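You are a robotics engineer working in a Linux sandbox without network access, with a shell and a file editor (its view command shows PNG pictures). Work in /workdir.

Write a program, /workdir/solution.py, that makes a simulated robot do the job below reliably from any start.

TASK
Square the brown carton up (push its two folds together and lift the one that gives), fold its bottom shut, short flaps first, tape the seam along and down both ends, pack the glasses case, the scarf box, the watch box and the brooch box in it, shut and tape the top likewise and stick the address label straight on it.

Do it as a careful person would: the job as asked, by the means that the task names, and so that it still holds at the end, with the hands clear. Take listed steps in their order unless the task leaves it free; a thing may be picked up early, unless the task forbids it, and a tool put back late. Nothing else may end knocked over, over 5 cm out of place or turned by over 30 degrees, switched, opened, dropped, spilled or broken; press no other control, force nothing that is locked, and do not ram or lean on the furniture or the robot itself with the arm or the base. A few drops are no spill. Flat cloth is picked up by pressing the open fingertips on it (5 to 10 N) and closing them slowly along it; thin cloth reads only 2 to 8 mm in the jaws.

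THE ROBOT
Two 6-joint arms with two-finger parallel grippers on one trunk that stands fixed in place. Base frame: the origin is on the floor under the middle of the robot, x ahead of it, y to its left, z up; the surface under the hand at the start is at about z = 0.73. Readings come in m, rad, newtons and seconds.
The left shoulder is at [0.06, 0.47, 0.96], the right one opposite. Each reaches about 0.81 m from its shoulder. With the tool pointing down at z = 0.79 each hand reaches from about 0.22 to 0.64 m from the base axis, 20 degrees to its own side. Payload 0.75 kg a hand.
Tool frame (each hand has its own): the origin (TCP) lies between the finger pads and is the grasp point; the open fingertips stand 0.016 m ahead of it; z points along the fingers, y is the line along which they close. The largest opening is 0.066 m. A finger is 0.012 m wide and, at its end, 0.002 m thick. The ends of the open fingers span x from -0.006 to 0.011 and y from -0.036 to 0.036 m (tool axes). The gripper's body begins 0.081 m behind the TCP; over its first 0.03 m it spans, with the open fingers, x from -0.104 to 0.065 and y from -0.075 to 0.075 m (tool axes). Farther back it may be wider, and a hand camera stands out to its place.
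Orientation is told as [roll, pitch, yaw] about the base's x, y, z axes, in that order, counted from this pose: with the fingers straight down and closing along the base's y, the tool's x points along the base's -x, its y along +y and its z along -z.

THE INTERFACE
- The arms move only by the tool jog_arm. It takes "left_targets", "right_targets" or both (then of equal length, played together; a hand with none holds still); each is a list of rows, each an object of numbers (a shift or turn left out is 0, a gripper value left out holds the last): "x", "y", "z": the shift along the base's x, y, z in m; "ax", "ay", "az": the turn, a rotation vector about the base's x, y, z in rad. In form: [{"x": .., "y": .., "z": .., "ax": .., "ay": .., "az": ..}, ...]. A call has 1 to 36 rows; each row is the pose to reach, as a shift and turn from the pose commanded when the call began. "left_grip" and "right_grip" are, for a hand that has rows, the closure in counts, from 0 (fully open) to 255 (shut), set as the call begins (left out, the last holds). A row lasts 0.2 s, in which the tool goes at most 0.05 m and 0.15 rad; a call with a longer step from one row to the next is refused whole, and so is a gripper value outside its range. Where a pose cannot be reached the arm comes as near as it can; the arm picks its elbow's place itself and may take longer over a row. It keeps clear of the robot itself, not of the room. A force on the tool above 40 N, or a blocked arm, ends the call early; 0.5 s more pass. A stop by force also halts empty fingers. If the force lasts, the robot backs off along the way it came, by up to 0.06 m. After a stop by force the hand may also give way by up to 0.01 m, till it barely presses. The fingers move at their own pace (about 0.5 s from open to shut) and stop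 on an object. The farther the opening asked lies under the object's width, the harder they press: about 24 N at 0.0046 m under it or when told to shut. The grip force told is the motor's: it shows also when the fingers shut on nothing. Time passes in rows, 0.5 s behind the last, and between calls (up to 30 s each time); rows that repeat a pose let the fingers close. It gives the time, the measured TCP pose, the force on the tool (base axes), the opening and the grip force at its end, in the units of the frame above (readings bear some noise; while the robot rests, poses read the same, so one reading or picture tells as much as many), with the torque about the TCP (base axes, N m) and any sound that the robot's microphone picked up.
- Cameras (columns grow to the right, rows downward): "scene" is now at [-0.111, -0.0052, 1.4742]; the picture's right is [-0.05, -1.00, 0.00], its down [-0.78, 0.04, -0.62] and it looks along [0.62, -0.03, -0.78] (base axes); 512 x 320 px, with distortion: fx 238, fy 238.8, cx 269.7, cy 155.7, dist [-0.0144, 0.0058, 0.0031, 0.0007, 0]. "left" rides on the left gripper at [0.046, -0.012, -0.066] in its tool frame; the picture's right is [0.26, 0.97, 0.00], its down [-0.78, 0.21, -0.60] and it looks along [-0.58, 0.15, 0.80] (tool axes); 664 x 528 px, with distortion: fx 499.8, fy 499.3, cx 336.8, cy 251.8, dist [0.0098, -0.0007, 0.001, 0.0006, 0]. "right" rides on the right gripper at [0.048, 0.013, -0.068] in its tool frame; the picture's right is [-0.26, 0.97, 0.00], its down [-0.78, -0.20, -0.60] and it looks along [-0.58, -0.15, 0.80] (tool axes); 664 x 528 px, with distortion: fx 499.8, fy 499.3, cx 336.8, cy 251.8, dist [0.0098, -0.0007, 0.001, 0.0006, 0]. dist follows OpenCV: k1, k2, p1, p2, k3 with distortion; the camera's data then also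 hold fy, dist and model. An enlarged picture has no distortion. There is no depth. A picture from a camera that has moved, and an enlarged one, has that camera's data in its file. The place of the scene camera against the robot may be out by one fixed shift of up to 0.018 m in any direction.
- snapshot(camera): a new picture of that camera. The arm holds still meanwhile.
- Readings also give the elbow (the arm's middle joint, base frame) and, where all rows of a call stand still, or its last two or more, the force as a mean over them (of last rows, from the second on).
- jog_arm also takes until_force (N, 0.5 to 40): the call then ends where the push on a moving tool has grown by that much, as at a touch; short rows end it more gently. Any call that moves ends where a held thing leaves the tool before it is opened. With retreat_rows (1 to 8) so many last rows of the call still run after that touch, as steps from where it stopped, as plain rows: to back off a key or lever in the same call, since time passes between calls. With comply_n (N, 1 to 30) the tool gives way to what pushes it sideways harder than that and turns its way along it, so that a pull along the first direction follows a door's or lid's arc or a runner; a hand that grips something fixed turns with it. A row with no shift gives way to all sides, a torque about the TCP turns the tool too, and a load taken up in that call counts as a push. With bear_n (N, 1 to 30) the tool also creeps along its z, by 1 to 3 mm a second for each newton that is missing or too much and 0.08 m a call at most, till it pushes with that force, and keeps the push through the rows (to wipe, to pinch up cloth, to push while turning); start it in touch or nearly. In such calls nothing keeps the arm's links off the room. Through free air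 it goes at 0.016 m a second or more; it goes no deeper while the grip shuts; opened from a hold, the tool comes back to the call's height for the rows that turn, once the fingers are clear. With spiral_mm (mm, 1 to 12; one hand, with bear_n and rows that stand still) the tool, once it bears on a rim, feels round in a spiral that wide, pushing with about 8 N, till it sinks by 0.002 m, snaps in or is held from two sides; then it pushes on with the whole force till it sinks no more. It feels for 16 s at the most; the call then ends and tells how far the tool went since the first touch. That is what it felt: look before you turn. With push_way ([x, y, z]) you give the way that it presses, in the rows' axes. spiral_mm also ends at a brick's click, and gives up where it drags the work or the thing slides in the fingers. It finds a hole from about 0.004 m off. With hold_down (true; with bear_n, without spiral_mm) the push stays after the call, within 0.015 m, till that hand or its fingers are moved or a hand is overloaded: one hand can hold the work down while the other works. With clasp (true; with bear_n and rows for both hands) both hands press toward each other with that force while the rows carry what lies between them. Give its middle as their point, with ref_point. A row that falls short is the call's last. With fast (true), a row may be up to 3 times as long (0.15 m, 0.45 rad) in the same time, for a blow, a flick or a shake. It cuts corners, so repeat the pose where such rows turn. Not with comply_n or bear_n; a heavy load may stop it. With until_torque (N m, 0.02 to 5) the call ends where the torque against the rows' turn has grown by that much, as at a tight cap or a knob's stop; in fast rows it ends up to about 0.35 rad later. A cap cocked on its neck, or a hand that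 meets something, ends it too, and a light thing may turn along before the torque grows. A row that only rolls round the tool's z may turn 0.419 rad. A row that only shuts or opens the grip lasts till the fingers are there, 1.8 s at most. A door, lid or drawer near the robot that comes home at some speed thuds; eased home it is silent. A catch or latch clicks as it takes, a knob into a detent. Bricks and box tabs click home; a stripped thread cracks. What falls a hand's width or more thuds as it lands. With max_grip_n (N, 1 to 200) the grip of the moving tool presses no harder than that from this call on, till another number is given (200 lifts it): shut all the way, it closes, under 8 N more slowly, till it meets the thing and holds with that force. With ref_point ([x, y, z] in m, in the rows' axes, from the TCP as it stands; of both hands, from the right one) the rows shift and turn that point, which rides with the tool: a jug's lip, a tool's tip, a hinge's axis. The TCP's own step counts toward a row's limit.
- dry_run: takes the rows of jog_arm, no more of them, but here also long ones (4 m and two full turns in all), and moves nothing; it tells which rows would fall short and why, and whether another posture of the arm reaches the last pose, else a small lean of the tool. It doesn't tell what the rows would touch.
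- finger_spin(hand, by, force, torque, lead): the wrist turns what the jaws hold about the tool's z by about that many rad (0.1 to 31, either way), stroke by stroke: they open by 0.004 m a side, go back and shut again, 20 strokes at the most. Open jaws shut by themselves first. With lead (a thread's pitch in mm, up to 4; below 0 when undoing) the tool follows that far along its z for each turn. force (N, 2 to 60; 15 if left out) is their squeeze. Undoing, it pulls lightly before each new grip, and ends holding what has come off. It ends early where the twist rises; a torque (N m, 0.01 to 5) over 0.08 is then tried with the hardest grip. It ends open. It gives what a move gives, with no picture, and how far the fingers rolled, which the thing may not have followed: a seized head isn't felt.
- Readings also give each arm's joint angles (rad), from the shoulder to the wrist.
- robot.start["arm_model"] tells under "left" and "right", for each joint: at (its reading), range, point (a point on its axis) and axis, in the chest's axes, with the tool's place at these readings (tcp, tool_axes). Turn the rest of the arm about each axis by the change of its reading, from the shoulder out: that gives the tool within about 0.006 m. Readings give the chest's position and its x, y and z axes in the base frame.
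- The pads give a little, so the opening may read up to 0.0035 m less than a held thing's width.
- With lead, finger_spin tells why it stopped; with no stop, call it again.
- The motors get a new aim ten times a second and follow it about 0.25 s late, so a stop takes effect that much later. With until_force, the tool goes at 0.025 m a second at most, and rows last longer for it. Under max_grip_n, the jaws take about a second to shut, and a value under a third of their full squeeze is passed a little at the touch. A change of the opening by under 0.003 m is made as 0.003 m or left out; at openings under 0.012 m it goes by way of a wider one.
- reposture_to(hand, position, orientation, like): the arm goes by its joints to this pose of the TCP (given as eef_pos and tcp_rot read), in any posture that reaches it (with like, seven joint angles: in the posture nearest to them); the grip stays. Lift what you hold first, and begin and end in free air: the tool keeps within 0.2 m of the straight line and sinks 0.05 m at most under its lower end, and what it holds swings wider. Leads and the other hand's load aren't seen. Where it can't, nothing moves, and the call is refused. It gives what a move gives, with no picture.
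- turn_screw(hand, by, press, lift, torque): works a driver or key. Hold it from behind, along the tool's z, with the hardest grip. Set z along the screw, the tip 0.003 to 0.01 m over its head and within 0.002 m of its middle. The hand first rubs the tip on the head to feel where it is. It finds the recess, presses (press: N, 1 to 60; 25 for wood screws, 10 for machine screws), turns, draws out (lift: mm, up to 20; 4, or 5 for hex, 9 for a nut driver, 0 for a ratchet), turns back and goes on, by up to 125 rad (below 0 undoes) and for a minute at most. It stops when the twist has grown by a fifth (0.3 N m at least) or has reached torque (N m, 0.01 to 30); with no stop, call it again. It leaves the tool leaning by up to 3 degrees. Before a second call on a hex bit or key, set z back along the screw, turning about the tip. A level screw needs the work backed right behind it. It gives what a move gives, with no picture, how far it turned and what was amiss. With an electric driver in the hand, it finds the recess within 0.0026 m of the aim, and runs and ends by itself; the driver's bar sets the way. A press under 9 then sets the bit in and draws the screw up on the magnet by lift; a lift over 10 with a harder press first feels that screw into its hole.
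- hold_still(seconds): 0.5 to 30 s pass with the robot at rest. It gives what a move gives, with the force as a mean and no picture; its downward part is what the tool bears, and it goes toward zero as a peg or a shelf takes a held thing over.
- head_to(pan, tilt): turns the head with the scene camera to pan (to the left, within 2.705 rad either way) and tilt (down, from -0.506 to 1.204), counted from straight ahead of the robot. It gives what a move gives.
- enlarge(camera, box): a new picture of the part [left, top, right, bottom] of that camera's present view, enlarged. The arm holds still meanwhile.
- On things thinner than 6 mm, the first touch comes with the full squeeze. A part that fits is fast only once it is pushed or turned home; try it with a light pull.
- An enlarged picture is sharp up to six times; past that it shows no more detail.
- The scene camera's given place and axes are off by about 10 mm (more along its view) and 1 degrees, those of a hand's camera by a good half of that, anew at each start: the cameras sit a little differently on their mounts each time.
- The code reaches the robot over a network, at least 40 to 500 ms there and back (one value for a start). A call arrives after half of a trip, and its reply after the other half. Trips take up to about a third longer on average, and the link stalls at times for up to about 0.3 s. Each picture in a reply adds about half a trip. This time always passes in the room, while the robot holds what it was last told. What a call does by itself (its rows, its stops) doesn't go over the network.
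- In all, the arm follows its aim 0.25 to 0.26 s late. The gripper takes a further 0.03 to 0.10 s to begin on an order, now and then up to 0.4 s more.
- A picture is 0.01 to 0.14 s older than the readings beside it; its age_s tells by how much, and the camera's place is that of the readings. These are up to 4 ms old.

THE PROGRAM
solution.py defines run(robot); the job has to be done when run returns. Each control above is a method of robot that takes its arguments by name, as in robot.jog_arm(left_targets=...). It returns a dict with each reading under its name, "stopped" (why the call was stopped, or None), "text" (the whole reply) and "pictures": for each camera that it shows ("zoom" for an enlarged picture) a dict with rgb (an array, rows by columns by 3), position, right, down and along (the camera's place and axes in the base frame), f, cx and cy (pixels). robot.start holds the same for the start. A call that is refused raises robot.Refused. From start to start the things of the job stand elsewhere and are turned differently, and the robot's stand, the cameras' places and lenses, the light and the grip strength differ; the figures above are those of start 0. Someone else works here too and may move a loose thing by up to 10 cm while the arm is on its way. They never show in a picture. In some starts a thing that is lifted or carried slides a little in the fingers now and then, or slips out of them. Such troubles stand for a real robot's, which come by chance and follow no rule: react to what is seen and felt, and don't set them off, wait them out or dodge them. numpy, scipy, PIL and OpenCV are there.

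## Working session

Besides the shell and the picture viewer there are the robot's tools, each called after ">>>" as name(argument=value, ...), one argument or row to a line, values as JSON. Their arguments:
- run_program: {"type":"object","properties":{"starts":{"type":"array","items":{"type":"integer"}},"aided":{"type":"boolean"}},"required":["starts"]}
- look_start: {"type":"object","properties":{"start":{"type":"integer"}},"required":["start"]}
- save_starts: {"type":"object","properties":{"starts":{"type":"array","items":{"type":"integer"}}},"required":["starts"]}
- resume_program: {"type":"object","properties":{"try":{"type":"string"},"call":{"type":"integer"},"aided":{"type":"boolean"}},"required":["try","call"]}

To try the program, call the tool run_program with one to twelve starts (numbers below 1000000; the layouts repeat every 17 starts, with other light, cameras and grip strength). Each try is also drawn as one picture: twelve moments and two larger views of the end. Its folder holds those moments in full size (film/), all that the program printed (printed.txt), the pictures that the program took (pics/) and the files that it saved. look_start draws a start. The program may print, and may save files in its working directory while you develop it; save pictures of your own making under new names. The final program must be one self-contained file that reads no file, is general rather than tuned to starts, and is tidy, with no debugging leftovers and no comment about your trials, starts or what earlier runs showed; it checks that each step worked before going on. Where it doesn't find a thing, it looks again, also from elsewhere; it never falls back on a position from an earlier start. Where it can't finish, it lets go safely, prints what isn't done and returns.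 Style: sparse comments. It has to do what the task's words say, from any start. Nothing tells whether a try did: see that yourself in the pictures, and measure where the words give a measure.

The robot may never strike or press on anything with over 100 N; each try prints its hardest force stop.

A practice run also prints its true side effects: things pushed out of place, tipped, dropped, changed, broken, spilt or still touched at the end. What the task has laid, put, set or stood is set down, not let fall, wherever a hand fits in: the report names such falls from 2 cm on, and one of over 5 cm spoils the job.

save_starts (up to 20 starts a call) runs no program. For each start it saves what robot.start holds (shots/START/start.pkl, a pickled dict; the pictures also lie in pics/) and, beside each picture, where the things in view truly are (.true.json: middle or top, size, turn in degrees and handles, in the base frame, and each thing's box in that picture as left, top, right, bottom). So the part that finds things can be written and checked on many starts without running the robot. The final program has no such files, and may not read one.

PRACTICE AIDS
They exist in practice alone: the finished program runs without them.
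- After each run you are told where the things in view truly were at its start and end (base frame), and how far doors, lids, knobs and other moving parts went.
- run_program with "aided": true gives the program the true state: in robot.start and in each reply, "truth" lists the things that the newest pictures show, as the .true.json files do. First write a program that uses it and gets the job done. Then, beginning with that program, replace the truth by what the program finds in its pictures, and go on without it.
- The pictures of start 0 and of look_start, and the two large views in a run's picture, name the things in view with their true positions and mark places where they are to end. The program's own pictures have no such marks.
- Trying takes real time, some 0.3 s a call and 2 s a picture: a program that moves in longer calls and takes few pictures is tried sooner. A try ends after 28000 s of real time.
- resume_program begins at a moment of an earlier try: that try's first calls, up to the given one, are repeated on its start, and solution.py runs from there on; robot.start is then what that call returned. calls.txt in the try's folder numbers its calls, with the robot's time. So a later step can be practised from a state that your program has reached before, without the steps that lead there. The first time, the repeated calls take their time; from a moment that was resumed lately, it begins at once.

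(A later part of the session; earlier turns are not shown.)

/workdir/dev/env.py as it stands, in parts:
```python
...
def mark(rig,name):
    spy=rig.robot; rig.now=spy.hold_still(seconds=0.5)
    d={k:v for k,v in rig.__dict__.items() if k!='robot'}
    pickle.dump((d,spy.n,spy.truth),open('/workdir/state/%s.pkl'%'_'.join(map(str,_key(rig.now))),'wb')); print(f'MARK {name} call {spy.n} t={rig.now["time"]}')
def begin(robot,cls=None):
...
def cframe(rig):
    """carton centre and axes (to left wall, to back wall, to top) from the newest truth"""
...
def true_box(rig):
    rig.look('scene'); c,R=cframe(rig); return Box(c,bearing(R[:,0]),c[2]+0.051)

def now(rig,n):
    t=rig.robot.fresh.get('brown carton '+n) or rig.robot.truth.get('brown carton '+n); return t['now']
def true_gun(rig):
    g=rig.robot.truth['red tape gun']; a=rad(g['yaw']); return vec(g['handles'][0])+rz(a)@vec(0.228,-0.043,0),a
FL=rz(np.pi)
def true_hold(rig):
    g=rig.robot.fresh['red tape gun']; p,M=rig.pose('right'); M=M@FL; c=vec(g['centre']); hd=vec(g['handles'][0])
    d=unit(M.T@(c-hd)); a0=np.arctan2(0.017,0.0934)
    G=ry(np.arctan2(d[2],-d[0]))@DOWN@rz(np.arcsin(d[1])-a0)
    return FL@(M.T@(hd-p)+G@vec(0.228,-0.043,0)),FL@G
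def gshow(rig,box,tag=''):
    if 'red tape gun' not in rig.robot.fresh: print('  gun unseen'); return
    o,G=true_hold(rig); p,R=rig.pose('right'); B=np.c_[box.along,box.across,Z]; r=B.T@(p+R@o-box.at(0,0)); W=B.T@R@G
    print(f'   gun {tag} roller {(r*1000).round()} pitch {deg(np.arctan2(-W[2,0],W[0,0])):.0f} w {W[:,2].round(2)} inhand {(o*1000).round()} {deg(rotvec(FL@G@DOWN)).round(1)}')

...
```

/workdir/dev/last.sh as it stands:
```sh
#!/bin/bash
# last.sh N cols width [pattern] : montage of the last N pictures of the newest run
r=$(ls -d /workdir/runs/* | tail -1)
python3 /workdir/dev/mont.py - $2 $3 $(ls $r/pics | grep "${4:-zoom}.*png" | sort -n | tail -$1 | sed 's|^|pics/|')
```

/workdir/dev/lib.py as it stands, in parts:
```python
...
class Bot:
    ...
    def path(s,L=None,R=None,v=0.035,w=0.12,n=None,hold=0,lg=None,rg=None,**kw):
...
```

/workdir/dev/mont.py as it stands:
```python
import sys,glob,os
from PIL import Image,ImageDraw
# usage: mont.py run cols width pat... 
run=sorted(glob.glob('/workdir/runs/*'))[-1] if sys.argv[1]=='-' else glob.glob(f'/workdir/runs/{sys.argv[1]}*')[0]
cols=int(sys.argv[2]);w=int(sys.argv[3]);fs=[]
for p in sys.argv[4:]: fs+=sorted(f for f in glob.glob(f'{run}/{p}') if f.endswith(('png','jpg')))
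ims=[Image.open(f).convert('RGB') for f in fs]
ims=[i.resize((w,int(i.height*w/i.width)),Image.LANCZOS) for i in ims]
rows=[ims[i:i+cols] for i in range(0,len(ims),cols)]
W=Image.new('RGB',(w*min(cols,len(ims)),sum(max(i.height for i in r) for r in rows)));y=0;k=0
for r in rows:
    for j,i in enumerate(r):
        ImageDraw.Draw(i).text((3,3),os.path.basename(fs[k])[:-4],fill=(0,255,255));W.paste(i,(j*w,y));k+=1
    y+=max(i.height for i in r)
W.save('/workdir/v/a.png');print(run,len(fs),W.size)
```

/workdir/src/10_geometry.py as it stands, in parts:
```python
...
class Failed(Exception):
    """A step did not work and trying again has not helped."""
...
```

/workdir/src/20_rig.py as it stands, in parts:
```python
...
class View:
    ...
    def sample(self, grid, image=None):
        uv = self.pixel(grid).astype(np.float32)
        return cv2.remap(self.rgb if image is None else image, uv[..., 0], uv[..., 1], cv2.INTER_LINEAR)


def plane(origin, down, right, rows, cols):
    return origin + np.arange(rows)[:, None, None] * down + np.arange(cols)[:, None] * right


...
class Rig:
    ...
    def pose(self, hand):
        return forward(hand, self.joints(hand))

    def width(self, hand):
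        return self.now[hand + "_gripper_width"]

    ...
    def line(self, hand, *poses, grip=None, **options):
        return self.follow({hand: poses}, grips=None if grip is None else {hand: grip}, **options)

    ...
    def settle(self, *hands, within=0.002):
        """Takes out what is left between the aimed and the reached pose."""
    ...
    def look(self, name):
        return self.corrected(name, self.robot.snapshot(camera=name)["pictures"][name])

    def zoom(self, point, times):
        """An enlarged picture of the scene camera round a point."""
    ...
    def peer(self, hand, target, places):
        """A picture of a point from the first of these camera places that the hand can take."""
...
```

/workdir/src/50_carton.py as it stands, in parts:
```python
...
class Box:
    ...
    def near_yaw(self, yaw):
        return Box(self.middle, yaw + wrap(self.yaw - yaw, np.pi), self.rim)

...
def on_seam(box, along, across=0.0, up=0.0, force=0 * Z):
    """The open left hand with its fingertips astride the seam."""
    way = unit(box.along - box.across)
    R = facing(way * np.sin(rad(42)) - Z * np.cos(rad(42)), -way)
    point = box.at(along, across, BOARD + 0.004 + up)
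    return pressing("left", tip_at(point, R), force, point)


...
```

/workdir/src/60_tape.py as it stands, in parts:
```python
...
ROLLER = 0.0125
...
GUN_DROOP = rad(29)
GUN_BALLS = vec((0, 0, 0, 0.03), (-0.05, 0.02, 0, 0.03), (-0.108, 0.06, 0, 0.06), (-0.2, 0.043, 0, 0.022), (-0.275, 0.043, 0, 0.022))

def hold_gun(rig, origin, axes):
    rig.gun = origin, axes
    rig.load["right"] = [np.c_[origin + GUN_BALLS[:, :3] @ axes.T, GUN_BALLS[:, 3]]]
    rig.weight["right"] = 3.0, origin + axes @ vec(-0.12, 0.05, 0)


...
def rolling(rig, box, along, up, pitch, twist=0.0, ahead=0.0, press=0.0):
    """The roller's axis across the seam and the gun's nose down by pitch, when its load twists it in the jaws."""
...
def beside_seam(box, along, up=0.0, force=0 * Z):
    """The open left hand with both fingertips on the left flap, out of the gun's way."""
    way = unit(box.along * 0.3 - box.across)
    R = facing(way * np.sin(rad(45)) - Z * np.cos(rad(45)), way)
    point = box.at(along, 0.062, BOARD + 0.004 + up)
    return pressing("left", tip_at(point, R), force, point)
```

>>> resume_program(
  try="037_start1",
  call=144,
  aided=true,
)

```text
start 1: the program ran to its end; ended at 342 s after 14 calls; force stops 0; side effects: tape gun is still touched; picture: runs/038_start1/film.png
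truly, at the start (base frame, m): brown carton middle [0.437, -0.145, 0.732], turned -90.0 degrees; glasses case middle [0.403, 0.105, 0.748], turned -89.0 degrees; brown carton inside top [0.392, -0.145, 0.818], turned -90.0 degrees; scarf box middle [0.487, 0.105, 0.745], turned -92.0 degrees; watch box middle [0.303, 0.233, 0.75], turned -132.0 degrees; brooch box middle [0.282, 0.145, 0.744], turned -100.0 degrees; address label middle [0.6, 0.115, 0.805], turned -90.0 degrees; brown carton back bottom flap middle [0.343, -0.315, 0.742], turned to 0.0 degrees (shut 90.0, open 0.0); brown carton back wall middle [0.437, -0.315, 0.742], turned to 178.0 degrees (shut 90.0, open 0.0); brown carton front bottom flap middle [0.343, -0.145, 0.732], turned to 0.0 degrees (shut 90.0, open 0.0); brown carton left bottom flap middle [0.347, -0.11, 0.739], turned to 0.0 degrees (shut 90.0, open 0.0); brown carton left wall middle [0.437, -0.11, 0.739], turned to 2.0 degrees (shut 90.0, open 0.0); brown carton back top flap middle [0.531, -0.315, 0.742], turned to 0.0 degrees (shut 90.0, open 0.0); brown carton front top flap middle [0.531, -0.145, 0.732], turned to 0.0 degrees (shut 90.0, open 0.0); brown carton left top flap middle [0.527, -0.11, 0.739], turned to 0.0 degrees (shut 90.0, open 0.0); red tape gun middle [0.451, -0.566, 0.759], turned 10.0 degrees
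truly, at the end (base frame, m): brown carton middle [0.393, -0.26, 0.866], turned -31.0 degrees; glasses case middle [0.403, 0.105, 0.748], turned -89.0 degrees; brown carton inside top [0.438, -0.186, 0.911], turned -31.0 degrees; scarf box middle [0.487, 0.105, 0.745], turned -92.0 degrees; watch box middle [0.303, 0.233, 0.75], turned -132.0 degrees; brooch box middle [0.282, 0.145, 0.744], turned -100.0 degrees; address label middle [0.6, 0.115, 0.805], turned -90.0 degrees; red tape gun middle [0.335, -0.123, 1.053], turned 152.0 degrees; brown carton left wall middle [0.331, -0.121, 0.866], turned to 92.1 degrees (shut 90.0, open 0.0); brown carton left bottom flap middle [0.369, -0.142, 0.913], turned to 90.0 degrees (shut 90.0, open 0.0); brown carton back wall middle [0.478, -0.108, 0.866], turned to 87.9 degrees (shut 90.0, open 0.0); brown carton back bottom flap middle [0.455, -0.145, 0.917], turned to 90.2 degrees (shut 90.0, open 0.0); brown carton left top flap middle [0.331, -0.121, 0.777], turned to 0.0 degrees (shut 90.0, open 0.0); brown carton front bottom flap middle [0.416, -0.223, 0.917], turned to 90.2 degrees (shut 90.0, open 0.0); brown carton front top flap middle [0.394, -0.259, 0.773], turned to 1.2 degrees (shut 90.0, open 0.0); label feeder middle [0.626, 0.115, 0.767], turned -90.0 degrees
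truly, parts that move: brown carton back bottom flap turns from 90 (shut) to 0 (open) degrees: 0 at the start, 0 to 90.3 on the way, 90.2 at the end; brown carton back wall turns from 90 (shut) to 0 (open) degrees: 178 at the start, 87.9 to 178 on the way, 87.9 at the end; brown carton front bottom flap turns from 90 (shut) to 0 (open) degrees: 0 at the start, 0 to 90.3 on the way, 90.2 at the end; brown carton left bottom flap turns from 90 (shut) to 0 (open) degrees: 0 at the start, 0 to 90.1 on the way, 90 at the end; brown carton left wall turns from 90 (shut) to 0 (open) degrees: 2 at the start, 2 to 92.1 on the way, 92.1 at the end; brown carton back top flap turns from 90 (shut) to 0 (open) degrees: 0 at the start, 0 to 0 on the way, 0 at the end; brown carton front top flap turns from 90 (shut) to 0 (open) degrees: 0 at the start, 0 to 4.8 on the way, 1.2 at the end; brown carton left top flap turns from 90 (shut) to 0 (open) degrees: 0 at the start, 0 to 0 on the way, 0 at the end
resumed, mismatch 0.2
   gun in roller [-131.    0.  -51.] pitch 43 w [-0.01 -1.   -0.01] inhand [147.  36. 122.] [-0.4 45.5 -1. ]
      F [-0.  2. -6.] e [ 1. -0.  2.] 0.0216
   gun in roller [-132.   -1.  -43.] pitch 61 w [ 0. -1.  0.] inhand [147.  40. 122.] [-0.1 45.5 -0.2]
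      F [ 0.  2. -6.] e [ 2. -2.  1.] 0.0216
   gun out roller [-165.   -1.  -41.] pitch 60 w [-0. -1.  0.] inhand [147.  38. 122.] [-0.3 45.5 -0.8]
      F [ 0. -4. -6.] e [ 3. -2.  2.] 0.0216
   gun out roller [-190.   -2.  -41.] pitch 92 w [ 0.   -1.    0.01] inhand [147.  39. 120.] [-0.1 45.1 -0.2]
      F [ 1.  4. -4.] e [ 2. -2. -2.] 0.0216
   gun out roller [-191.   -3.   23.] pitch 106 w [ 0.01 -1.    0.  ] inhand [145.  39. 121.] [-0.2 45.4 -0.4]
      F [-4. -2. -6.] e [-0. -1. -0.] 0.0216
: c=[ 0.436 -0.183  0.866] long=[-0.87  0.5  -0.  ] up=[ 0. -0. -1.] wall 92 B 90 ? 90 90 T 0 ? 1 ?
```

```bash
cd /workdir && dev/last.sh 6 3 600 left
```

```text
/workdir/runs/038_start1 6 (1800, 954)
```

View /workdir/v/a.png

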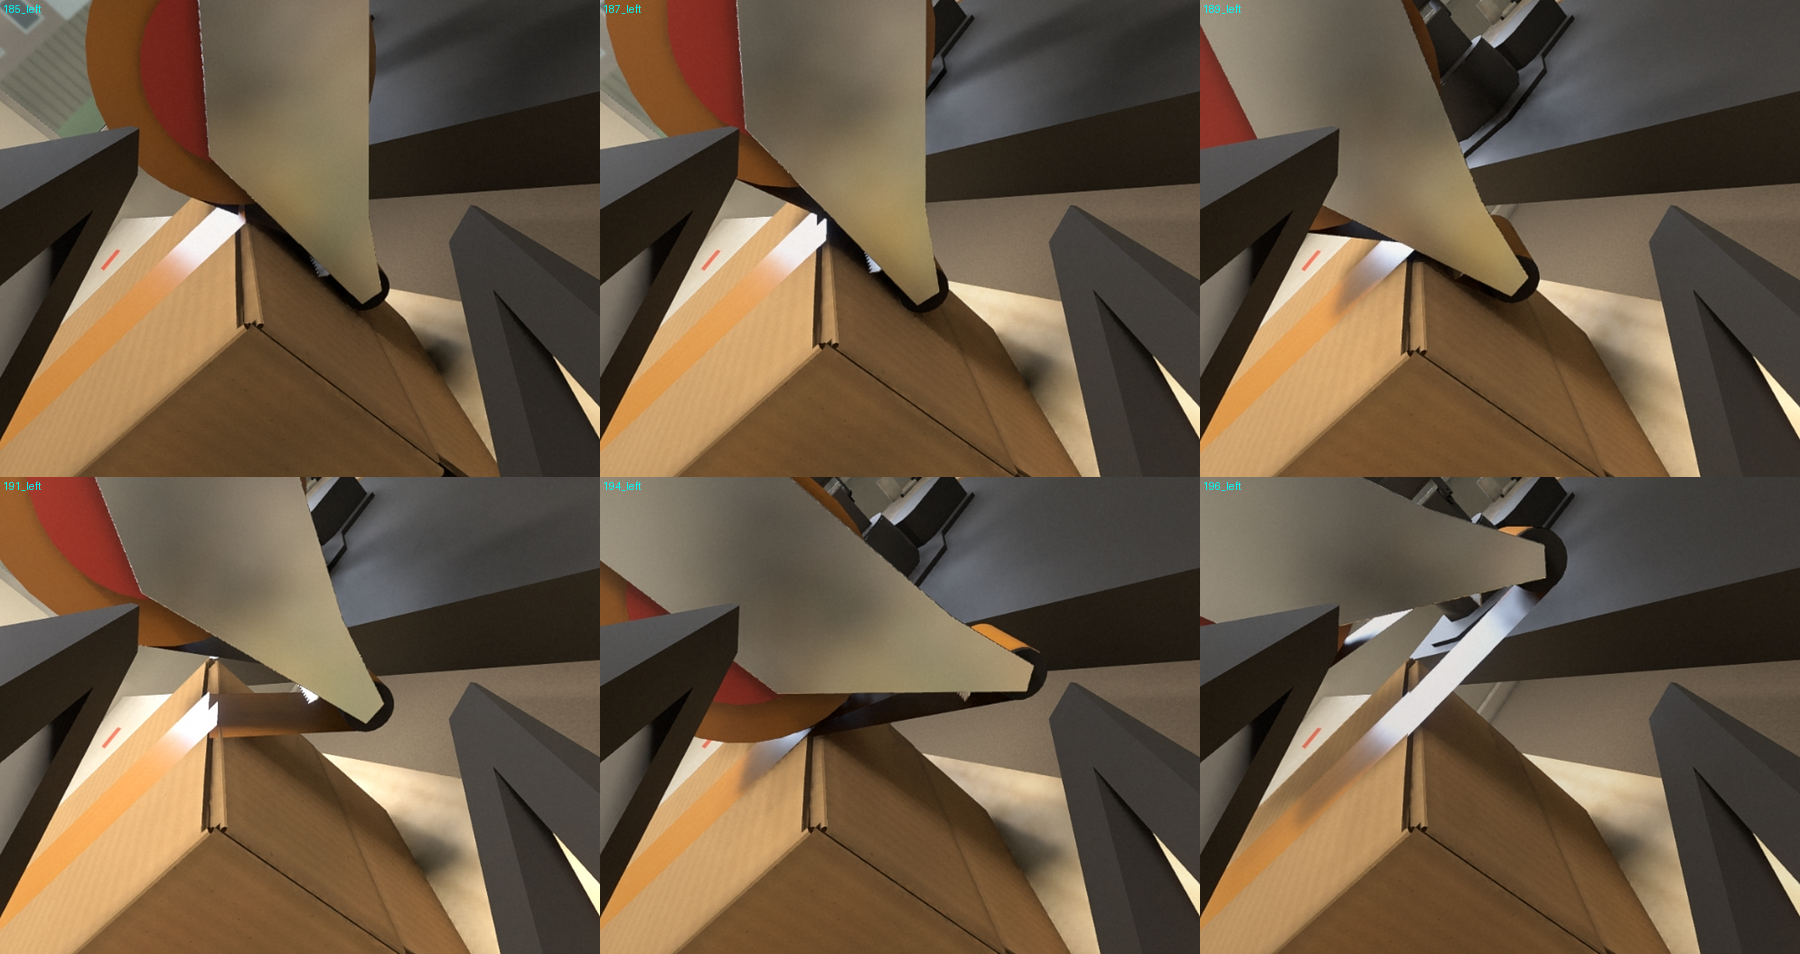

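```bash
cd /workdir && cat > dev/step.py <<'E'
from env import *
def run(robot):
    rig=begin(robot); rig.verbose=1
    box=true_box(rig).near_yaw(0)
    rig.line('left',beside_seam(box,-.03),beside_seam(box,-.03,.05))
    rig.blocks['clutter'][5]=.78
    E=LONG/2+BOARD+ROLLER; T=BOARD+ROLLER
    rig.line('right',rolling(rig,box,-E-.04,-.03,45),rolling(rig,box,-E-.05,.03,45))
    out=[]
    for tgt,pl in ((box.at(-E-.05,0,.06),box.at(-E-.05,.2,.1)),(box.at(-E-.05,0,.04),box.at(-E+.06,.12,.1))):
        v=rig.peer('left',tgt,[pl]); rig.look('scene'); o,G=true_hold(rig); p,R=rig.pose('right'); out.append((v,p+R@o,R@G))
    pickle.dump(out,open('/workdir/state/gunviews.p','wb'))
E
```

```text
(no output)
```

>>> resume_program(
  try="037_start1",
  call=144,
  aided=true,
)

```text
start 1: the program ran to its end; ended at 340 s after 10 calls; force stops 0; side effects: tape gun is still touched; picture: runs/039_start1/film.png
truly, at the start (base frame, m): brown carton middle [0.437, -0.145, 0.732], turned -90.0 degrees; glasses case middle [0.403, 0.105, 0.748], turned -89.0 degrees; brown carton inside top [0.392, -0.145, 0.818], turned -90.0 degrees; scarf box middle [0.487, 0.105, 0.745], turned -92.0 degrees; watch box middle [0.303, 0.233, 0.75], turned -132.0 degrees; brooch box middle [0.282, 0.145, 0.744], turned -100.0 degrees; address label middle [0.6, 0.115, 0.805], turned -90.0 degrees; brown carton back bottom flap middle [0.343, -0.315, 0.742], turned to 0.0 degrees (shut 90.0, open 0.0); brown carton back wall middle [0.437, -0.315, 0.742], turned to 178.0 degrees (shut 90.0, open 0.0); brown carton front bottom flap middle [0.343, -0.145, 0.732], turned to 0.0 degrees (shut 90.0, open 0.0); brown carton left bottom flap middle [0.347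, -0.11, 0.739], turned to 0.0 degrees (shut 90.0, open 0.0); brown carton left wall middle [0.437, -0.11, 0.739], turned to 2.0 degrees (shut 90.0, open 0.0); brown carton back top flap middle [0.531, -0.315, 0.742], turned to 0.0 degrees (shut 90.0, open 0.0); brown carton front top flap middle [0.531, -0.145, 0.732], turned to 0.0 degrees (shut 90.0, open 0.0); brown carton left top flap middle [0.527, -0.11, 0.739], turned to 0.0 degrees (shut 90.0, open 0.0); red tape gun middle [0.451, -0.566, 0.759], turned 10.0 degrees
truly, at the end (base frame, m): brown carton middle [0.376, -0.249, 0.866], turned -33.0 degrees; brown carton inside top [0.422, -0.176, 0.911], turned -33.0 degrees; scarf box middle [0.487, 0.105, 0.745], turned -92.0 degrees; watch box middle [0.303, 0.233, 0.75], turned -132.0 degrees; brooch box middle [0.282, 0.145, 0.744], turned -100.0 degrees; address label middle [0.6, 0.115, 0.805], turned -90.0 degrees; red tape gun middle [0.217, -0.05, 1.086], turned -32.0 degrees; brown carton left bottom flap middle [0.354, -0.13, 0.913], turned to 90.1 degrees (shut 90.0, open 0.0); brown carton left wall middle [0.317, -0.108, 0.866], turned to 92.1 degrees (shut 90.0, open 0.0); brown carton back bottom flap middle [0.44, -0.136, 0.917], turned to 90.3 degrees (shut 90.0, open 0.0); brown carton front bottom flap middle [0.399, -0.213, 0.917], turned to 90.2 degrees (shut 90.0, open 0.0); brown carton front top flap middle [0.376, -0.248, 0.773], turned to 1.2 degrees (shut 90.0, open 0.0); label feeder middle [0.626, 0.115, 0.767], turned -90.0 degrees
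truly, parts that move: brown carton back bottom flap turns from 90 (shut) to 0 (open) degrees: 0 at the start, 0 to 90.3 on the way, 90.3 at the end; brown carton back wall turns from 90 (shut) to 0 (open) degrees: 178 at the start, 87.9 to 178 on the way, 87.9 at the end; brown carton front bottom flap turns from 90 (shut) to 0 (open) degrees: 0 at the start, 0 to 90.2 on the way, 90.2 at the end; brown carton left bottom flap turns from 90 (shut) to 0 (open) degrees: 0 at the start, 0 to 90.1 on the way, 90.1 at the end; brown carton left wall turns from 90 (shut) to 0 (open) degrees: 2 at the start, 2 to 92.1 on the way, 92.1 at the end; brown carton back top flap turns from 90 (shut) to 0 (open) degrees: 0 at the start, 0 to 0 on the way, 0 at the end; brown carton front top flap turns from 90 (shut) to 0 (open) degrees: 0 at the start, 0 to 1.2 on the way, 1.2 at the end; brown carton left top flap turns from 90 (shut) to 0 (open) degrees: 0 at the start, 0 to 0 on the way, 0 at the end
resumed, mismatch 0.2
```

```bash
cd /workdir && cat > /tmp/t.py <<'E'
import sys; sys.path.insert(0,'/workdir/dev')
from env import *
out=pickle.load(open('/workdir/state/gunviews.p','rb')); ims=[]
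for (v,o,G),w in zip(out,(-.029,-.024)):
    s=.00025; g=plane(o+G@vec(-.17,.125,w),-G[:,1]*s,G[:,0]*s,640,820); im=v.sample(g).copy()
    for u in np.arange(-.16,.03,.02):
        for vv in np.arange(-.02,.121,.02): cv2.drawMarker(im,(int((u+.17)/s),int((.125-vv)/s)),(0,255,255) if abs(u)+abs(vv)>1e-6 else (255,0,0),0,6)
    ims.append(im)
cv2.imwrite('v/a.png',np.hstack(ims)[...,::-1])
E
python3 /tmp/t.py
```

```text
(no output)
```

View /workdir/v/a.png

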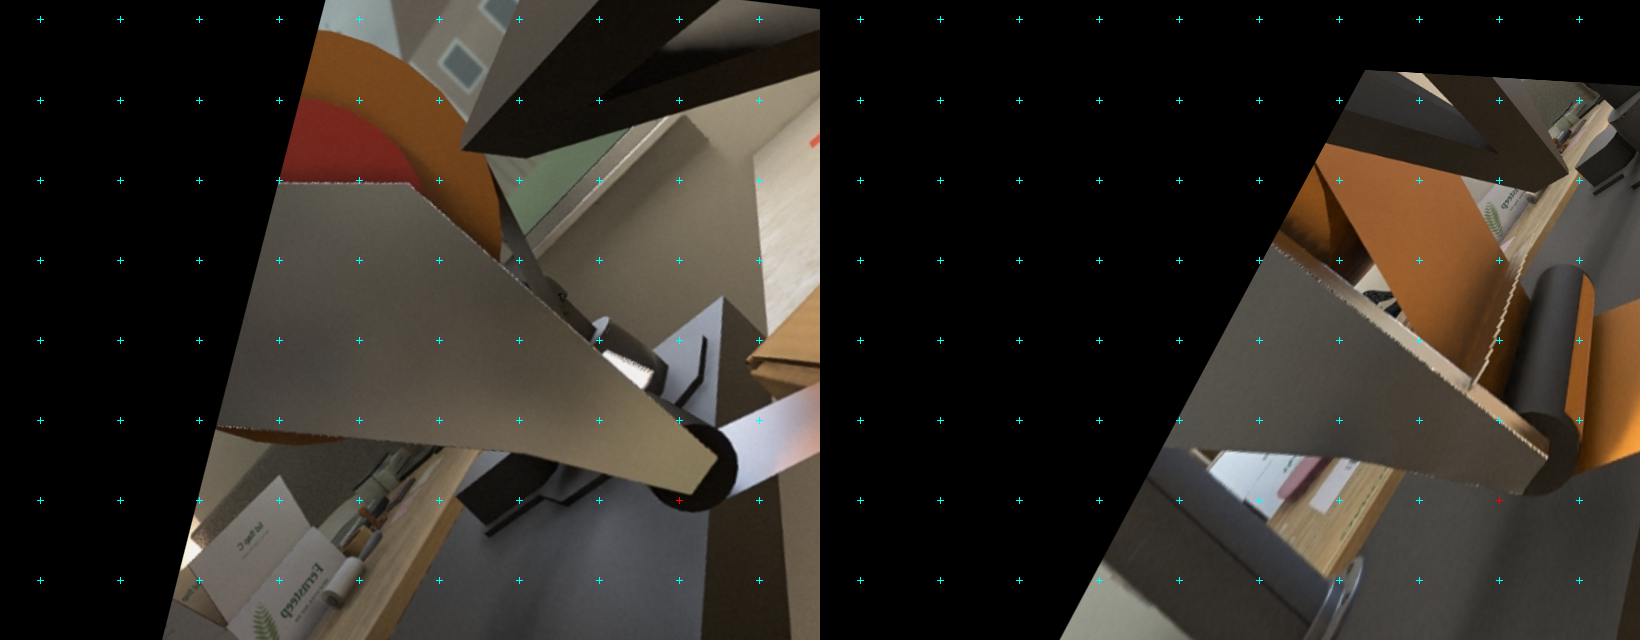

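```bash
cd /workdir && sed -i 's/vec(0.228,-0.043,0)/vec(0.233,-0.034,0)/g' dev/env.py && sed -i 's/GUN_GRIP = .*/GUN_GRIP = vec(-0.193, 0.034, -0.009)/; s/GUN_DROOP = .*/GUN_DROOP = rad(45)/; s/(-0.2, 0.043, 0, 0.022), (-0.275, 0.043, 0, 0.022)/(-0.2, 0.034, 0, 0.022), (-0.28, 0.034, 0, 0.022)/' src/60_tape.py
cat > dev/step.py <<'E'
from env import *
def run(robot):
    rig=begin(robot); rig.verbose=1
    box=true_box(rig).near_yaw(0)
    rig.zoom(box.at(0.12,0,0.1),2); hold_gun(rig,*true_hold(rig))
    E=LONG/2+BOARD+ROLLER; T=BOARD+ROLLER
    def step(tag,*ks,speed=0.008):
        why=rig.line('right',*[rolling(rig,box,*k) for k in ks],speed=speed,swing=0.06,rest=1)
        rig.zoom(box.at(ks[-1][0],0,0.0),2); gshow(rig,box,tag); print('      F',vec(rig.now['right_force']).round(),'e',((rig.pose('right')[0]-rig.aim['right'][0])*1000).round(),rig.width('right'),cframe(rig)[0])
        if why: raise Failed(why)
    rig.line('right',rolling(rig,box,E+.025,.03,90),rolling(rig,box,E+.025,-.06,90),speed=.02); rig.settle('right')
    step('touch',(E,-.06,90),(E,-.06,90,2,-4.5))
    step('up',(E,-.03,90,2,-4.5,-1),(E,-.005,90,2,-4.5,-1))
    step('edge',(E-.002,T-.006,90,2,-3,0),(E-ROLLER,T,90,2,-1,2),(E-.04,T,88,2,-1,4))
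    step('top',(0.03,T,85,2,-1,4))
    rig.line('left',on_seam(box,HOLD),on_seam(box,HOLD-.01,.02,.03),on_seam(box,HOLD-.03,.1,.05),speed=.015)
    rig.go('left',beside_seam(box,-.02,.04)); rig.settle('left'); rig.line('left',beside_seam(box,-.02),beside_seam(box,-.02,0,-Z*9),speed=.01,rest=1)
    step('top',(-0.03,T,65,2,-1,4),(-.1,T,40,2,-1,4))
    mark(rig,'beside')
    step('edge',(-E+ROLLER,T,32,2,-1,3),(-E+.003,T-.004,28,2,1,3),(-E,-.005,25,1,3,2))
    step('down',(-E,-.05,25,0,4.5,1))
    mark(rig,'down')
    step('cut',(-E,-.05,45,-1,4.5,1))
    step('cut',(-E,-.05,60,-2,4.5,1))
    step('cut',(-E,-.05,70,-2,4.5,1))
E
```

```text
(no output)
```

>>> resume_program(
  try="037_start1",
  call=122,
  aided=true,
)

```text
start 1: the program ran to its end; ended at 334 s after 33 calls; force stops 0; side effects: carton back bottom is still touched; tape gun is still touched; picture: runs/040_start1/film.png
truly, at the start (base frame, m): brown carton middle [0.437, -0.145, 0.732], turned -90.0 degrees; glasses case middle [0.403, 0.105, 0.748], turned -89.0 degrees; brown carton inside top [0.392, -0.145, 0.818], turned -90.0 degrees; scarf box middle [0.487, 0.105, 0.745], turned -92.0 degrees; watch box middle [0.303, 0.233, 0.75], turned -132.0 degrees; brooch box middle [0.282, 0.145, 0.744], turned -100.0 degrees; address label middle [0.6, 0.115, 0.805], turned -90.0 degrees; brown carton back bottom flap middle [0.343, -0.315, 0.742], turned to 0.0 degrees (shut 90.0, open 0.0); brown carton back wall middle [0.437, -0.315, 0.742], turned to 178.0 degrees (shut 90.0, open 0.0); brown carton front bottom flap middle [0.343, -0.145, 0.732], turned to 0.0 degrees (shut 90.0, open 0.0); brown carton left bottom flap middle [0.347, -0.11, 0.739], turned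 to 0.0 degrees (shut 90.0, open 0.0); brown carton left wall middle [0.437, -0.11, 0.739], turned to 2.0 degrees (shut 90.0, open 0.0); brown carton back top flap middle [0.531, -0.315, 0.742], turned to 0.0 degrees (shut 90.0, open 0.0); brown carton front top flap middle [0.531, -0.145, 0.732], turned to 0.0 degrees (shut 90.0, open 0.0); brown carton left top flap middle [0.527, -0.11, 0.739], turned to 0.0 degrees (shut 90.0, open 0.0); red tape gun middle [0.451, -0.566, 0.759], turned 10.0 degrees
truly, at the end (base frame, m): brown carton middle [0.37, -0.256, 0.866], turned -33.0 degrees; glasses case middle [0.403, 0.105, 0.748], turned -89.0 degrees; brown carton inside top [0.417, -0.183, 0.911], turned -33.0 degrees; scarf box middle [0.487, 0.105, 0.745], turned -92.0 degrees; watch box middle [0.303, 0.233, 0.75], turned -132.0 degrees; brooch box middle [0.282, 0.145, 0.744], turned -100.0 degrees; address label middle [0.6, 0.115, 0.805], turned -90.0 degrees; brown carton back bottom flap middle [0.435, -0.143, 0.917], turned to 90.3 degrees (shut 90.0, open 0.0); brown carton back wall middle [0.458, -0.106, 0.866], turned to 87.9 degrees (shut 90.0, open 0.0); red tape gun middle [0.291, -0.106, 1.024], turned -44.0 degrees; brown carton left bottom flap middle [0.349, -0.137, 0.913], turned to 90.0 degrees (shut 90.0, open 0.0); brown carton front bottom flap middle [0.393, -0.219, 0.917], turned to 90.2 degrees (shut 90.0, open 0.0); brown carton left wall middle [0.311, -0.115, 0.866], turned to 92.1 degrees (shut 90.0, open 0.0); brown carton back top flap middle [0.458, -0.106, 0.773], turned to -0.2 degrees (shut 90.0, open 0.0); brown carton left top flap middle [0.311, -0.115, 0.777], turned to 0.0 degrees (shut 90.0, open 0.0); brown carton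 front top flap middle [0.371, -0.254, 0.773], turned to 2.2 degrees (shut 90.0, open 0.0)
truly, parts that move: brown carton back bottom flap turns from 90 (shut) to 0 (open) degrees: 0 at the start, 0 to 90.3 on the way, 90.3 at the end; brown carton back wall turns from 90 (shut) to 0 (open) degrees: 178 at the start, 87.9 to 178 on the way, 87.9 at the end; brown carton front bottom flap turns from 90 (shut) to 0 (open) degrees: 0 at the start, 0 to 90.3 on the way, 90.2 at the end; brown carton left bottom flap turns from 90 (shut) to 0 (open) degrees: 0 at the start, 0 to 90.1 on the way, 90 at the end; brown carton left wall turns from 90 (shut) to 0 (open) degrees: 2 at the start, 2 to 92.1 on the way, 92.1 at the end; brown carton back top flap turns from 90 (shut) to 0 (open) degrees: 0 at the start, -0.6 to 1.7 on the way, -0.2 at the end; brown carton front top flap turns from 90 (shut) to 0 (open) degrees: 0 at the start, 0 to 5.1 on the way, 2.2 at the end; brown carton left top flap turns from 90 (shut) to 0 (open) degrees: 0 at the start, 0 to 0 on the way, 0 at the end
resumed, mismatch 0.1
   gun touch roller [134.  -1. -61.] pitch 89 w [ 0.03 -1.   -0.  ] inhand [152.  10. 126.] [-2.3 45.  -5.5]
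      F [ 2. -4. -4.] e [ 11. -20.   0.] 0.0221 [ 0.414 -0.177  0.866]
   [129]>> heard: rip
   gun up roller [135.   1.  -0.] pitch 88 w [ 0.05 -1.   -0.01] inhand [153.   6. 124.] [-2.6 44.4 -6.3]
      F [ 3. -4. -6.] e [  9. -19.   2.] 0.022 [ 0.413 -0.176  0.866]
   [131]>> heard: rip
   gun edge roller [ 88. -11.  15.] pitch 90 w [ 0.01 -1.    0.05] inhand [155.  17. 120.] [-1.3 43.2 -3.3]
      F [7. 2. 3.] e [ 0. -1.  7.] 0.0206 [ 0.413 -0.176  0.866]
   [133]>> heard: snap
   gun top roller [ 21. -10.  15.] pitch 87 w [ 0.   -1.    0.04] inhand [154.  17. 121.] [-1.4 43.6 -3.6]
      F [6. 3. 3.] e [ 1. -2.  7.] 0.0206 [ 0.414 -0.176  0.866]
   gun top roller [-98. -12.  14.] pitch 39 w [ 0.   -1.    0.06] inhand [156.  18. 121.] [-1.6 43.5 -3.9]
      F [ 0. -4.  2.] e [ 7. -3. 11.] 0.0206 [ 0.414 -0.181  0.866]
MARK beside call 144 t=316.5
   gun edge roller [-136.  -17.  -26.] pitch 31 w [-0.08 -1.    0.02] inhand [157.  38. 118.] [ 0.7 42.8  1.8]
      F [-0.  0. -3.] e [ 0. -0.  2.] 0.0206 [ 0.414 -0.181  0.866]
   gun down roller [-137.  -22.  -68.] pitch 31 w [-0.11 -0.99  0.03] inhand [161.  45. 112.] [ 1.4 40.9  3.8]
      F [-3.  4. -3.] e [-6.  2.  4.] 0.0208 [ 0.414 -0.181  0.866]
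MARK down call 149 t=324.6
   gun cut roller [-137.  -21.  -59.] pitch 49 w [-0.09 -0.99  0.05] inhand [160.  45. 110.] [ 1.4 40.6  3.7]
      F [-4.  8. -6.] e [-8.  3. -0.] 0.0208 [ 0.414 -0.181  0.866]
   gun cut roller [-142.  -15.  -47.] pitch 62 w [-0.05 -1.    0.05] inhand [160.  45. 110.] [ 1.4 40.5  3.8]
      F [-5. 10. -1.] e [-17.  10.   7.] 0.0208 [ 0.413 -0.181  0.866]
   gun cut roller [-150.  -12.  -42.] pitch 73 w [-0.02 -1.    0.05] inhand [159.  46. 110.] [ 1.5 40.7  4.1]
      F [-7.  6.  4.] e [-22.  13.  12.] 0.0208 [ 0.414 -0.18   0.866]
```

```bash
cd /workdir && python3 dev/mont.py - 3 600 $(ls runs/040_start1/pics | grep "zoom.png" | sort -n | sed -n '3,8p' | sed 's|^|pics/|'); sed -n '120,140p' runs/040_start1/calls.txt | cut -c1-200
```

```text
/workdir/runs/040_start1 6 (1800, 750)
120 269.2 s enlarge
121 269.7 s snapshot
122 271.3 s hold_still
123 271.9 s snapshot
124 272.4 s enlarge
125 275.1 s jog_arm
126 276.3 s jog_arm
127 279.0 s jog_arm
128 279.4 s enlarge
129 282.4 s jog_arm
130 282.8 s enlarge
131 285.6 s jog_arm
132 286.0 s enlarge
133 289.3 s jog_arm
134 289.6 s enlarge
135 293.1 s jog_arm
136 298.8 s jog_arm
137 300.1 s jog_arm
138 301.5 s jog_arm
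139 302.8 s jog_arm
140 305.4 s jog_arm
```

View /workdir/v/a.png

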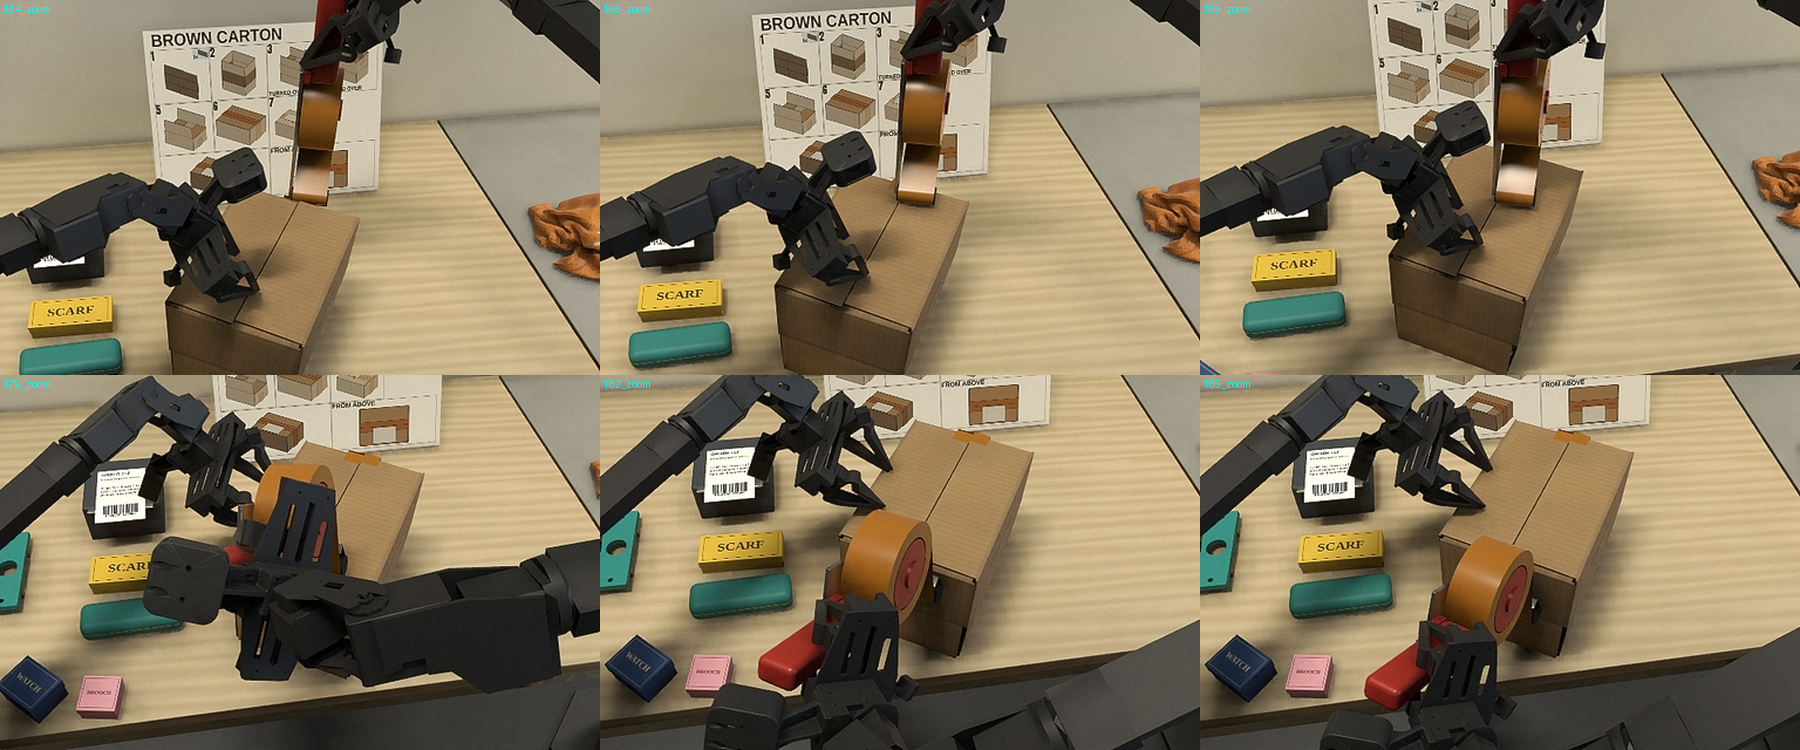

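```bash
cd /workdir && cat > dev/step.py <<'E'
from env import *
def run(robot):
    rig=begin(robot); rig.verbose=1
    box=true_box(rig).near_yaw(0)
    rig.zoom(box.at(0.12,0,0.1),2); hold_gun(rig,*true_hold(rig))
    E=LONG/2+BOARD+ROLLER; T=BOARD+ROLLER
    def step(tag,*ks,speed=0.008):
        why=rig.line('right',*[rolling(rig,box,*k) for k in ks],speed=speed,swing=0.06,rest=1)
        rig.zoom(box.at(ks[-1][0],0,0.02),6); gshow(rig,box,tag); print('      F',vec(rig.now['right_force']).round(),rig.width('right'))
        if why: raise Failed(why)
    rig.line('right',rolling(rig,box,E+.025,.03,90),rolling(rig,box,E+.025,-.06,90),speed=.02); rig.settle('right')
    step('touch',(E,-.06,90),(E,-.06,90,2,-3.5))
    step('up',(E,-.03,90,2,-3.5,0),(E,-.005,90,2,-3,0))
    mark(rig,'wall')
    step('e1',(E,.003,90,2,-2.5,1),speed=.003)
    step('e2',(E-.002,.010,90,2,-2,2),speed=.003)
    step('e3',(E-.006,.014,90,2,-1.5,2.5),speed=.003)
    step('e4',(E-.012,T,90,2,-1,3),speed=.003)
    step('e5',(E-.025,T,88,2,-1,4),speed=.003)
    step('e6',(E-.045,T,85,2,-1,4),speed=.005)
    step('top',(0.06,T,80,2,-1,4))
    step('top',(0.03,T,80,2,-1,4))
E
```

```text
(no output)
```

>>> resume_program(
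  try="037_start1",
  call=122,
  aided=true,
)

```text
start 1: the program ran to its end; ended at 304 s after 25 calls; force stops 0; side effects: carton back bottom is still touched; carton front bottom is still touched; tape gun is still touched; picture: runs/041_start1/film.png
truly, at the start (base frame, m): brown carton middle [0.437, -0.145, 0.732], turned -90.0 degrees; glasses case middle [0.403, 0.105, 0.748], turned -89.0 degrees; brown carton inside top [0.392, -0.145, 0.818], turned -90.0 degrees; scarf box middle [0.487, 0.105, 0.745], turned -92.0 degrees; watch box middle [0.303, 0.233, 0.75], turned -132.0 degrees; brooch box middle [0.282, 0.145, 0.744], turned -100.0 degrees; address label middle [0.6, 0.115, 0.805], turned -90.0 degrees; brown carton back bottom flap middle [0.343, -0.315, 0.742], turned to 0.0 degrees (shut 90.0, open 0.0); brown carton back wall middle [0.437, -0.315, 0.742], turned to 178.0 degrees (shut 90.0, open 0.0); brown carton front bottom flap middle [0.343, -0.145, 0.732], turned to 0.0 degrees (shut 90.0, open 0.0); brown carton left bottom flap middle [0.347, -0.11, 0.739], turned to 0.0 degrees (shut 90.0, open 0.0); brown carton left wall middle [0.437, -0.11, 0.739], turned to 2.0 degrees (shut 90.0, open 0.0); brown carton back top flap middle [0.531, -0.315, 0.742], turned to 0.0 degrees (shut 90.0, open 0.0); brown carton front top flap middle [0.531, -0.145, 0.732], turned to 0.0 degrees (shut 90.0, open 0.0); brown carton left top flap middle [0.527, -0.11, 0.739], turned to 0.0 degrees (shut 90.0, open 0.0); red tape gun middle [0.451, -0.566, 0.759], turned 10.0 degrees
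truly, at the end (base frame, m): brown carton middle [0.366, -0.253, 0.866], turned -34.0 degrees; glasses case middle [0.403, 0.105, 0.748], turned -89.0 degrees; brown carton inside top [0.414, -0.181, 0.911], turned -34.0 degrees; scarf box middle [0.487, 0.105, 0.745], turned -92.0 degrees; watch box middle [0.303, 0.233, 0.75], turned -132.0 degrees; brooch box middle [0.282, 0.145, 0.744], turned -100.0 degrees; address label middle [0.6, 0.115, 0.805], turned -90.0 degrees; brown carton left bottom flap middle [0.346, -0.134, 0.913], turned to 90.2 degrees (shut 90.0, open 0.0); brown carton back bottom flap middle [0.432, -0.141, 0.917], turned to 90.3 degrees (shut 90.0, open 0.0); brown carton front bottom flap middle [0.39, -0.217, 0.917], turned to 90.3 degrees (shut 90.0, open 0.0); red tape gun middle [0.459, -0.206, 1.079], turned -45.0 degrees; brown carton left wall middle [0.309, -0.111, 0.866], turned to 92.1 degrees (shut 90.0, open 0.0); brown carton back wall middle [0.456, -0.105, 0.866], turned to 87.9 degrees (shut 90.0, open 0.0); brown carton right bottom flap middle [0.476, -0.224, 0.913], turned to 90.2 degrees (shut 90.0, open 0.0); brown carton left top flap middle [0.309, -0.111, 0.776], turned to 0.0 degrees (shut 90.0, open 0.0); brown carton right wall middle [0.513, -0.246, 0.866], turned to 92.1 degrees (shut 90.0, open 0.0)
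truly, parts that move: brown carton back bottom flap turns from 90 (shut) to 0 (open) degrees: 0 at the start, 0 to 90.3 on the way, 90.3 at the end; brown carton back wall turns from 90 (shut) to 0 (open) degrees: 178 at the start, 87.9 to 178 on the way, 87.9 at the end; brown carton front bottom flap turns from 90 (shut) to 0 (open) degrees: 0 at the start, 0 to 90.3 on the way, 90.3 at the end; brown carton left bottom flap turns from 90 (shut) to 0 (open) degrees: 0 at the start, 0 to 90.2 on the way, 90.2 at the end; brown carton left wall turns from 90 (shut) to 0 (open) degrees: 2 at the start, 2 to 92.1 on the way, 92.1 at the end; brown carton back top flap turns from 90 (shut) to 0 (open) degrees: 0 at the start, 0 to 0 on the way, 0 at the end; brown carton front top flap turns from 90 (shut) to 0 (open) degrees: 0 at the start, 0 to 5.2 on the way, 5.2 at the end; brown carton left top flap turns from 90 (shut) to 0 (open) degrees: 0 at the start, 0 to 0 on the way, 0 at the end
resumed, mismatch 0.1
   gun touch roller [135.  -1. -62.] pitch 89 w [ 0.02 -1.   -0.  ] inhand [152.  12. 127.] [-2.1 45.2 -5.1]
      F [-1. -3. -7.] 0.0218
   [129]>> heard: rip
   gun up roller [136.   2.  -6.] pitch 89 w [ 0.04 -1.   -0.02] inhand [149.   8. 127.] [-2.5 46.  -5.8]
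      F [ 1. -3. -7.] 0.0218
MARK wall call 131 t=283.9
   gun e1 roller [136.  -2.  -1.] pitch 89 w [ 0.03 -1.   -0.  ] inhand [150.   9. 128.] [-2.4 45.7 -5.7]
      F [ 1. -2. -4.] 0.0218
   gun e2 roller [134.  -3.   3.] pitch 90 w [ 0.01 -1.   -0.  ] inhand [150.  10. 128.] [-2.3 45.9 -5.5]
      F [-4. -2. -7.] 0.0218
   gun e3 roller [131.  -3.   7.] pitch 90 w [ 0.01 -1.   -0.  ] inhand [148.  11. 128.] [-2.3 46.3 -5.3]
      F [ 5.  1. -3.] 0.0218
   gun e4 roller [128.  -4.   8.] pitch 89 w [ 0.01 -1.    0.01] inhand [150.  12. 128.] [-2.1 45.8 -5. ]
      F [12.  1.  0.] 0.0218
   [140]>> heard: rip
   gun e5 roller [128.  -5.   9.] pitch 86 w [ 0.01 -1.   -0.01] inhand [148.  11. 129.] [-2.2 46.6 -5.2]
      F [11. -0.  1.] 0.0218
   [142]>> heard: rip
   gun e6 roller [87. -4. 16.] pitch 85 w [ 0.   -1.    0.01] inhand [151.  13. 126.] [-2.  45.1 -4.8]
      F [5. 1. 5.] 0.0216
   [144]>> heard: rip
   gun top roller [56. -4. 15.] pitch 80 w [-0.   -1.    0.01] inhand [150.  13. 126.] [-2.  45.3 -4.7]
      F [5. 2. 5.] 0.0216
   [146]>> heard: rip
   gun top roller [27. -7. 15.] pitch 80 w [ 0.   -1.    0.03] inhand [153.  13. 125.] [-1.8 44.5 -4.5]
      F [5. 3. 4.] 0.0216
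```

```bash
cd /workdir && dev/last.sh 8 4 450
```

```text
/workdir/runs/041_start1 8 (1800, 562)
```

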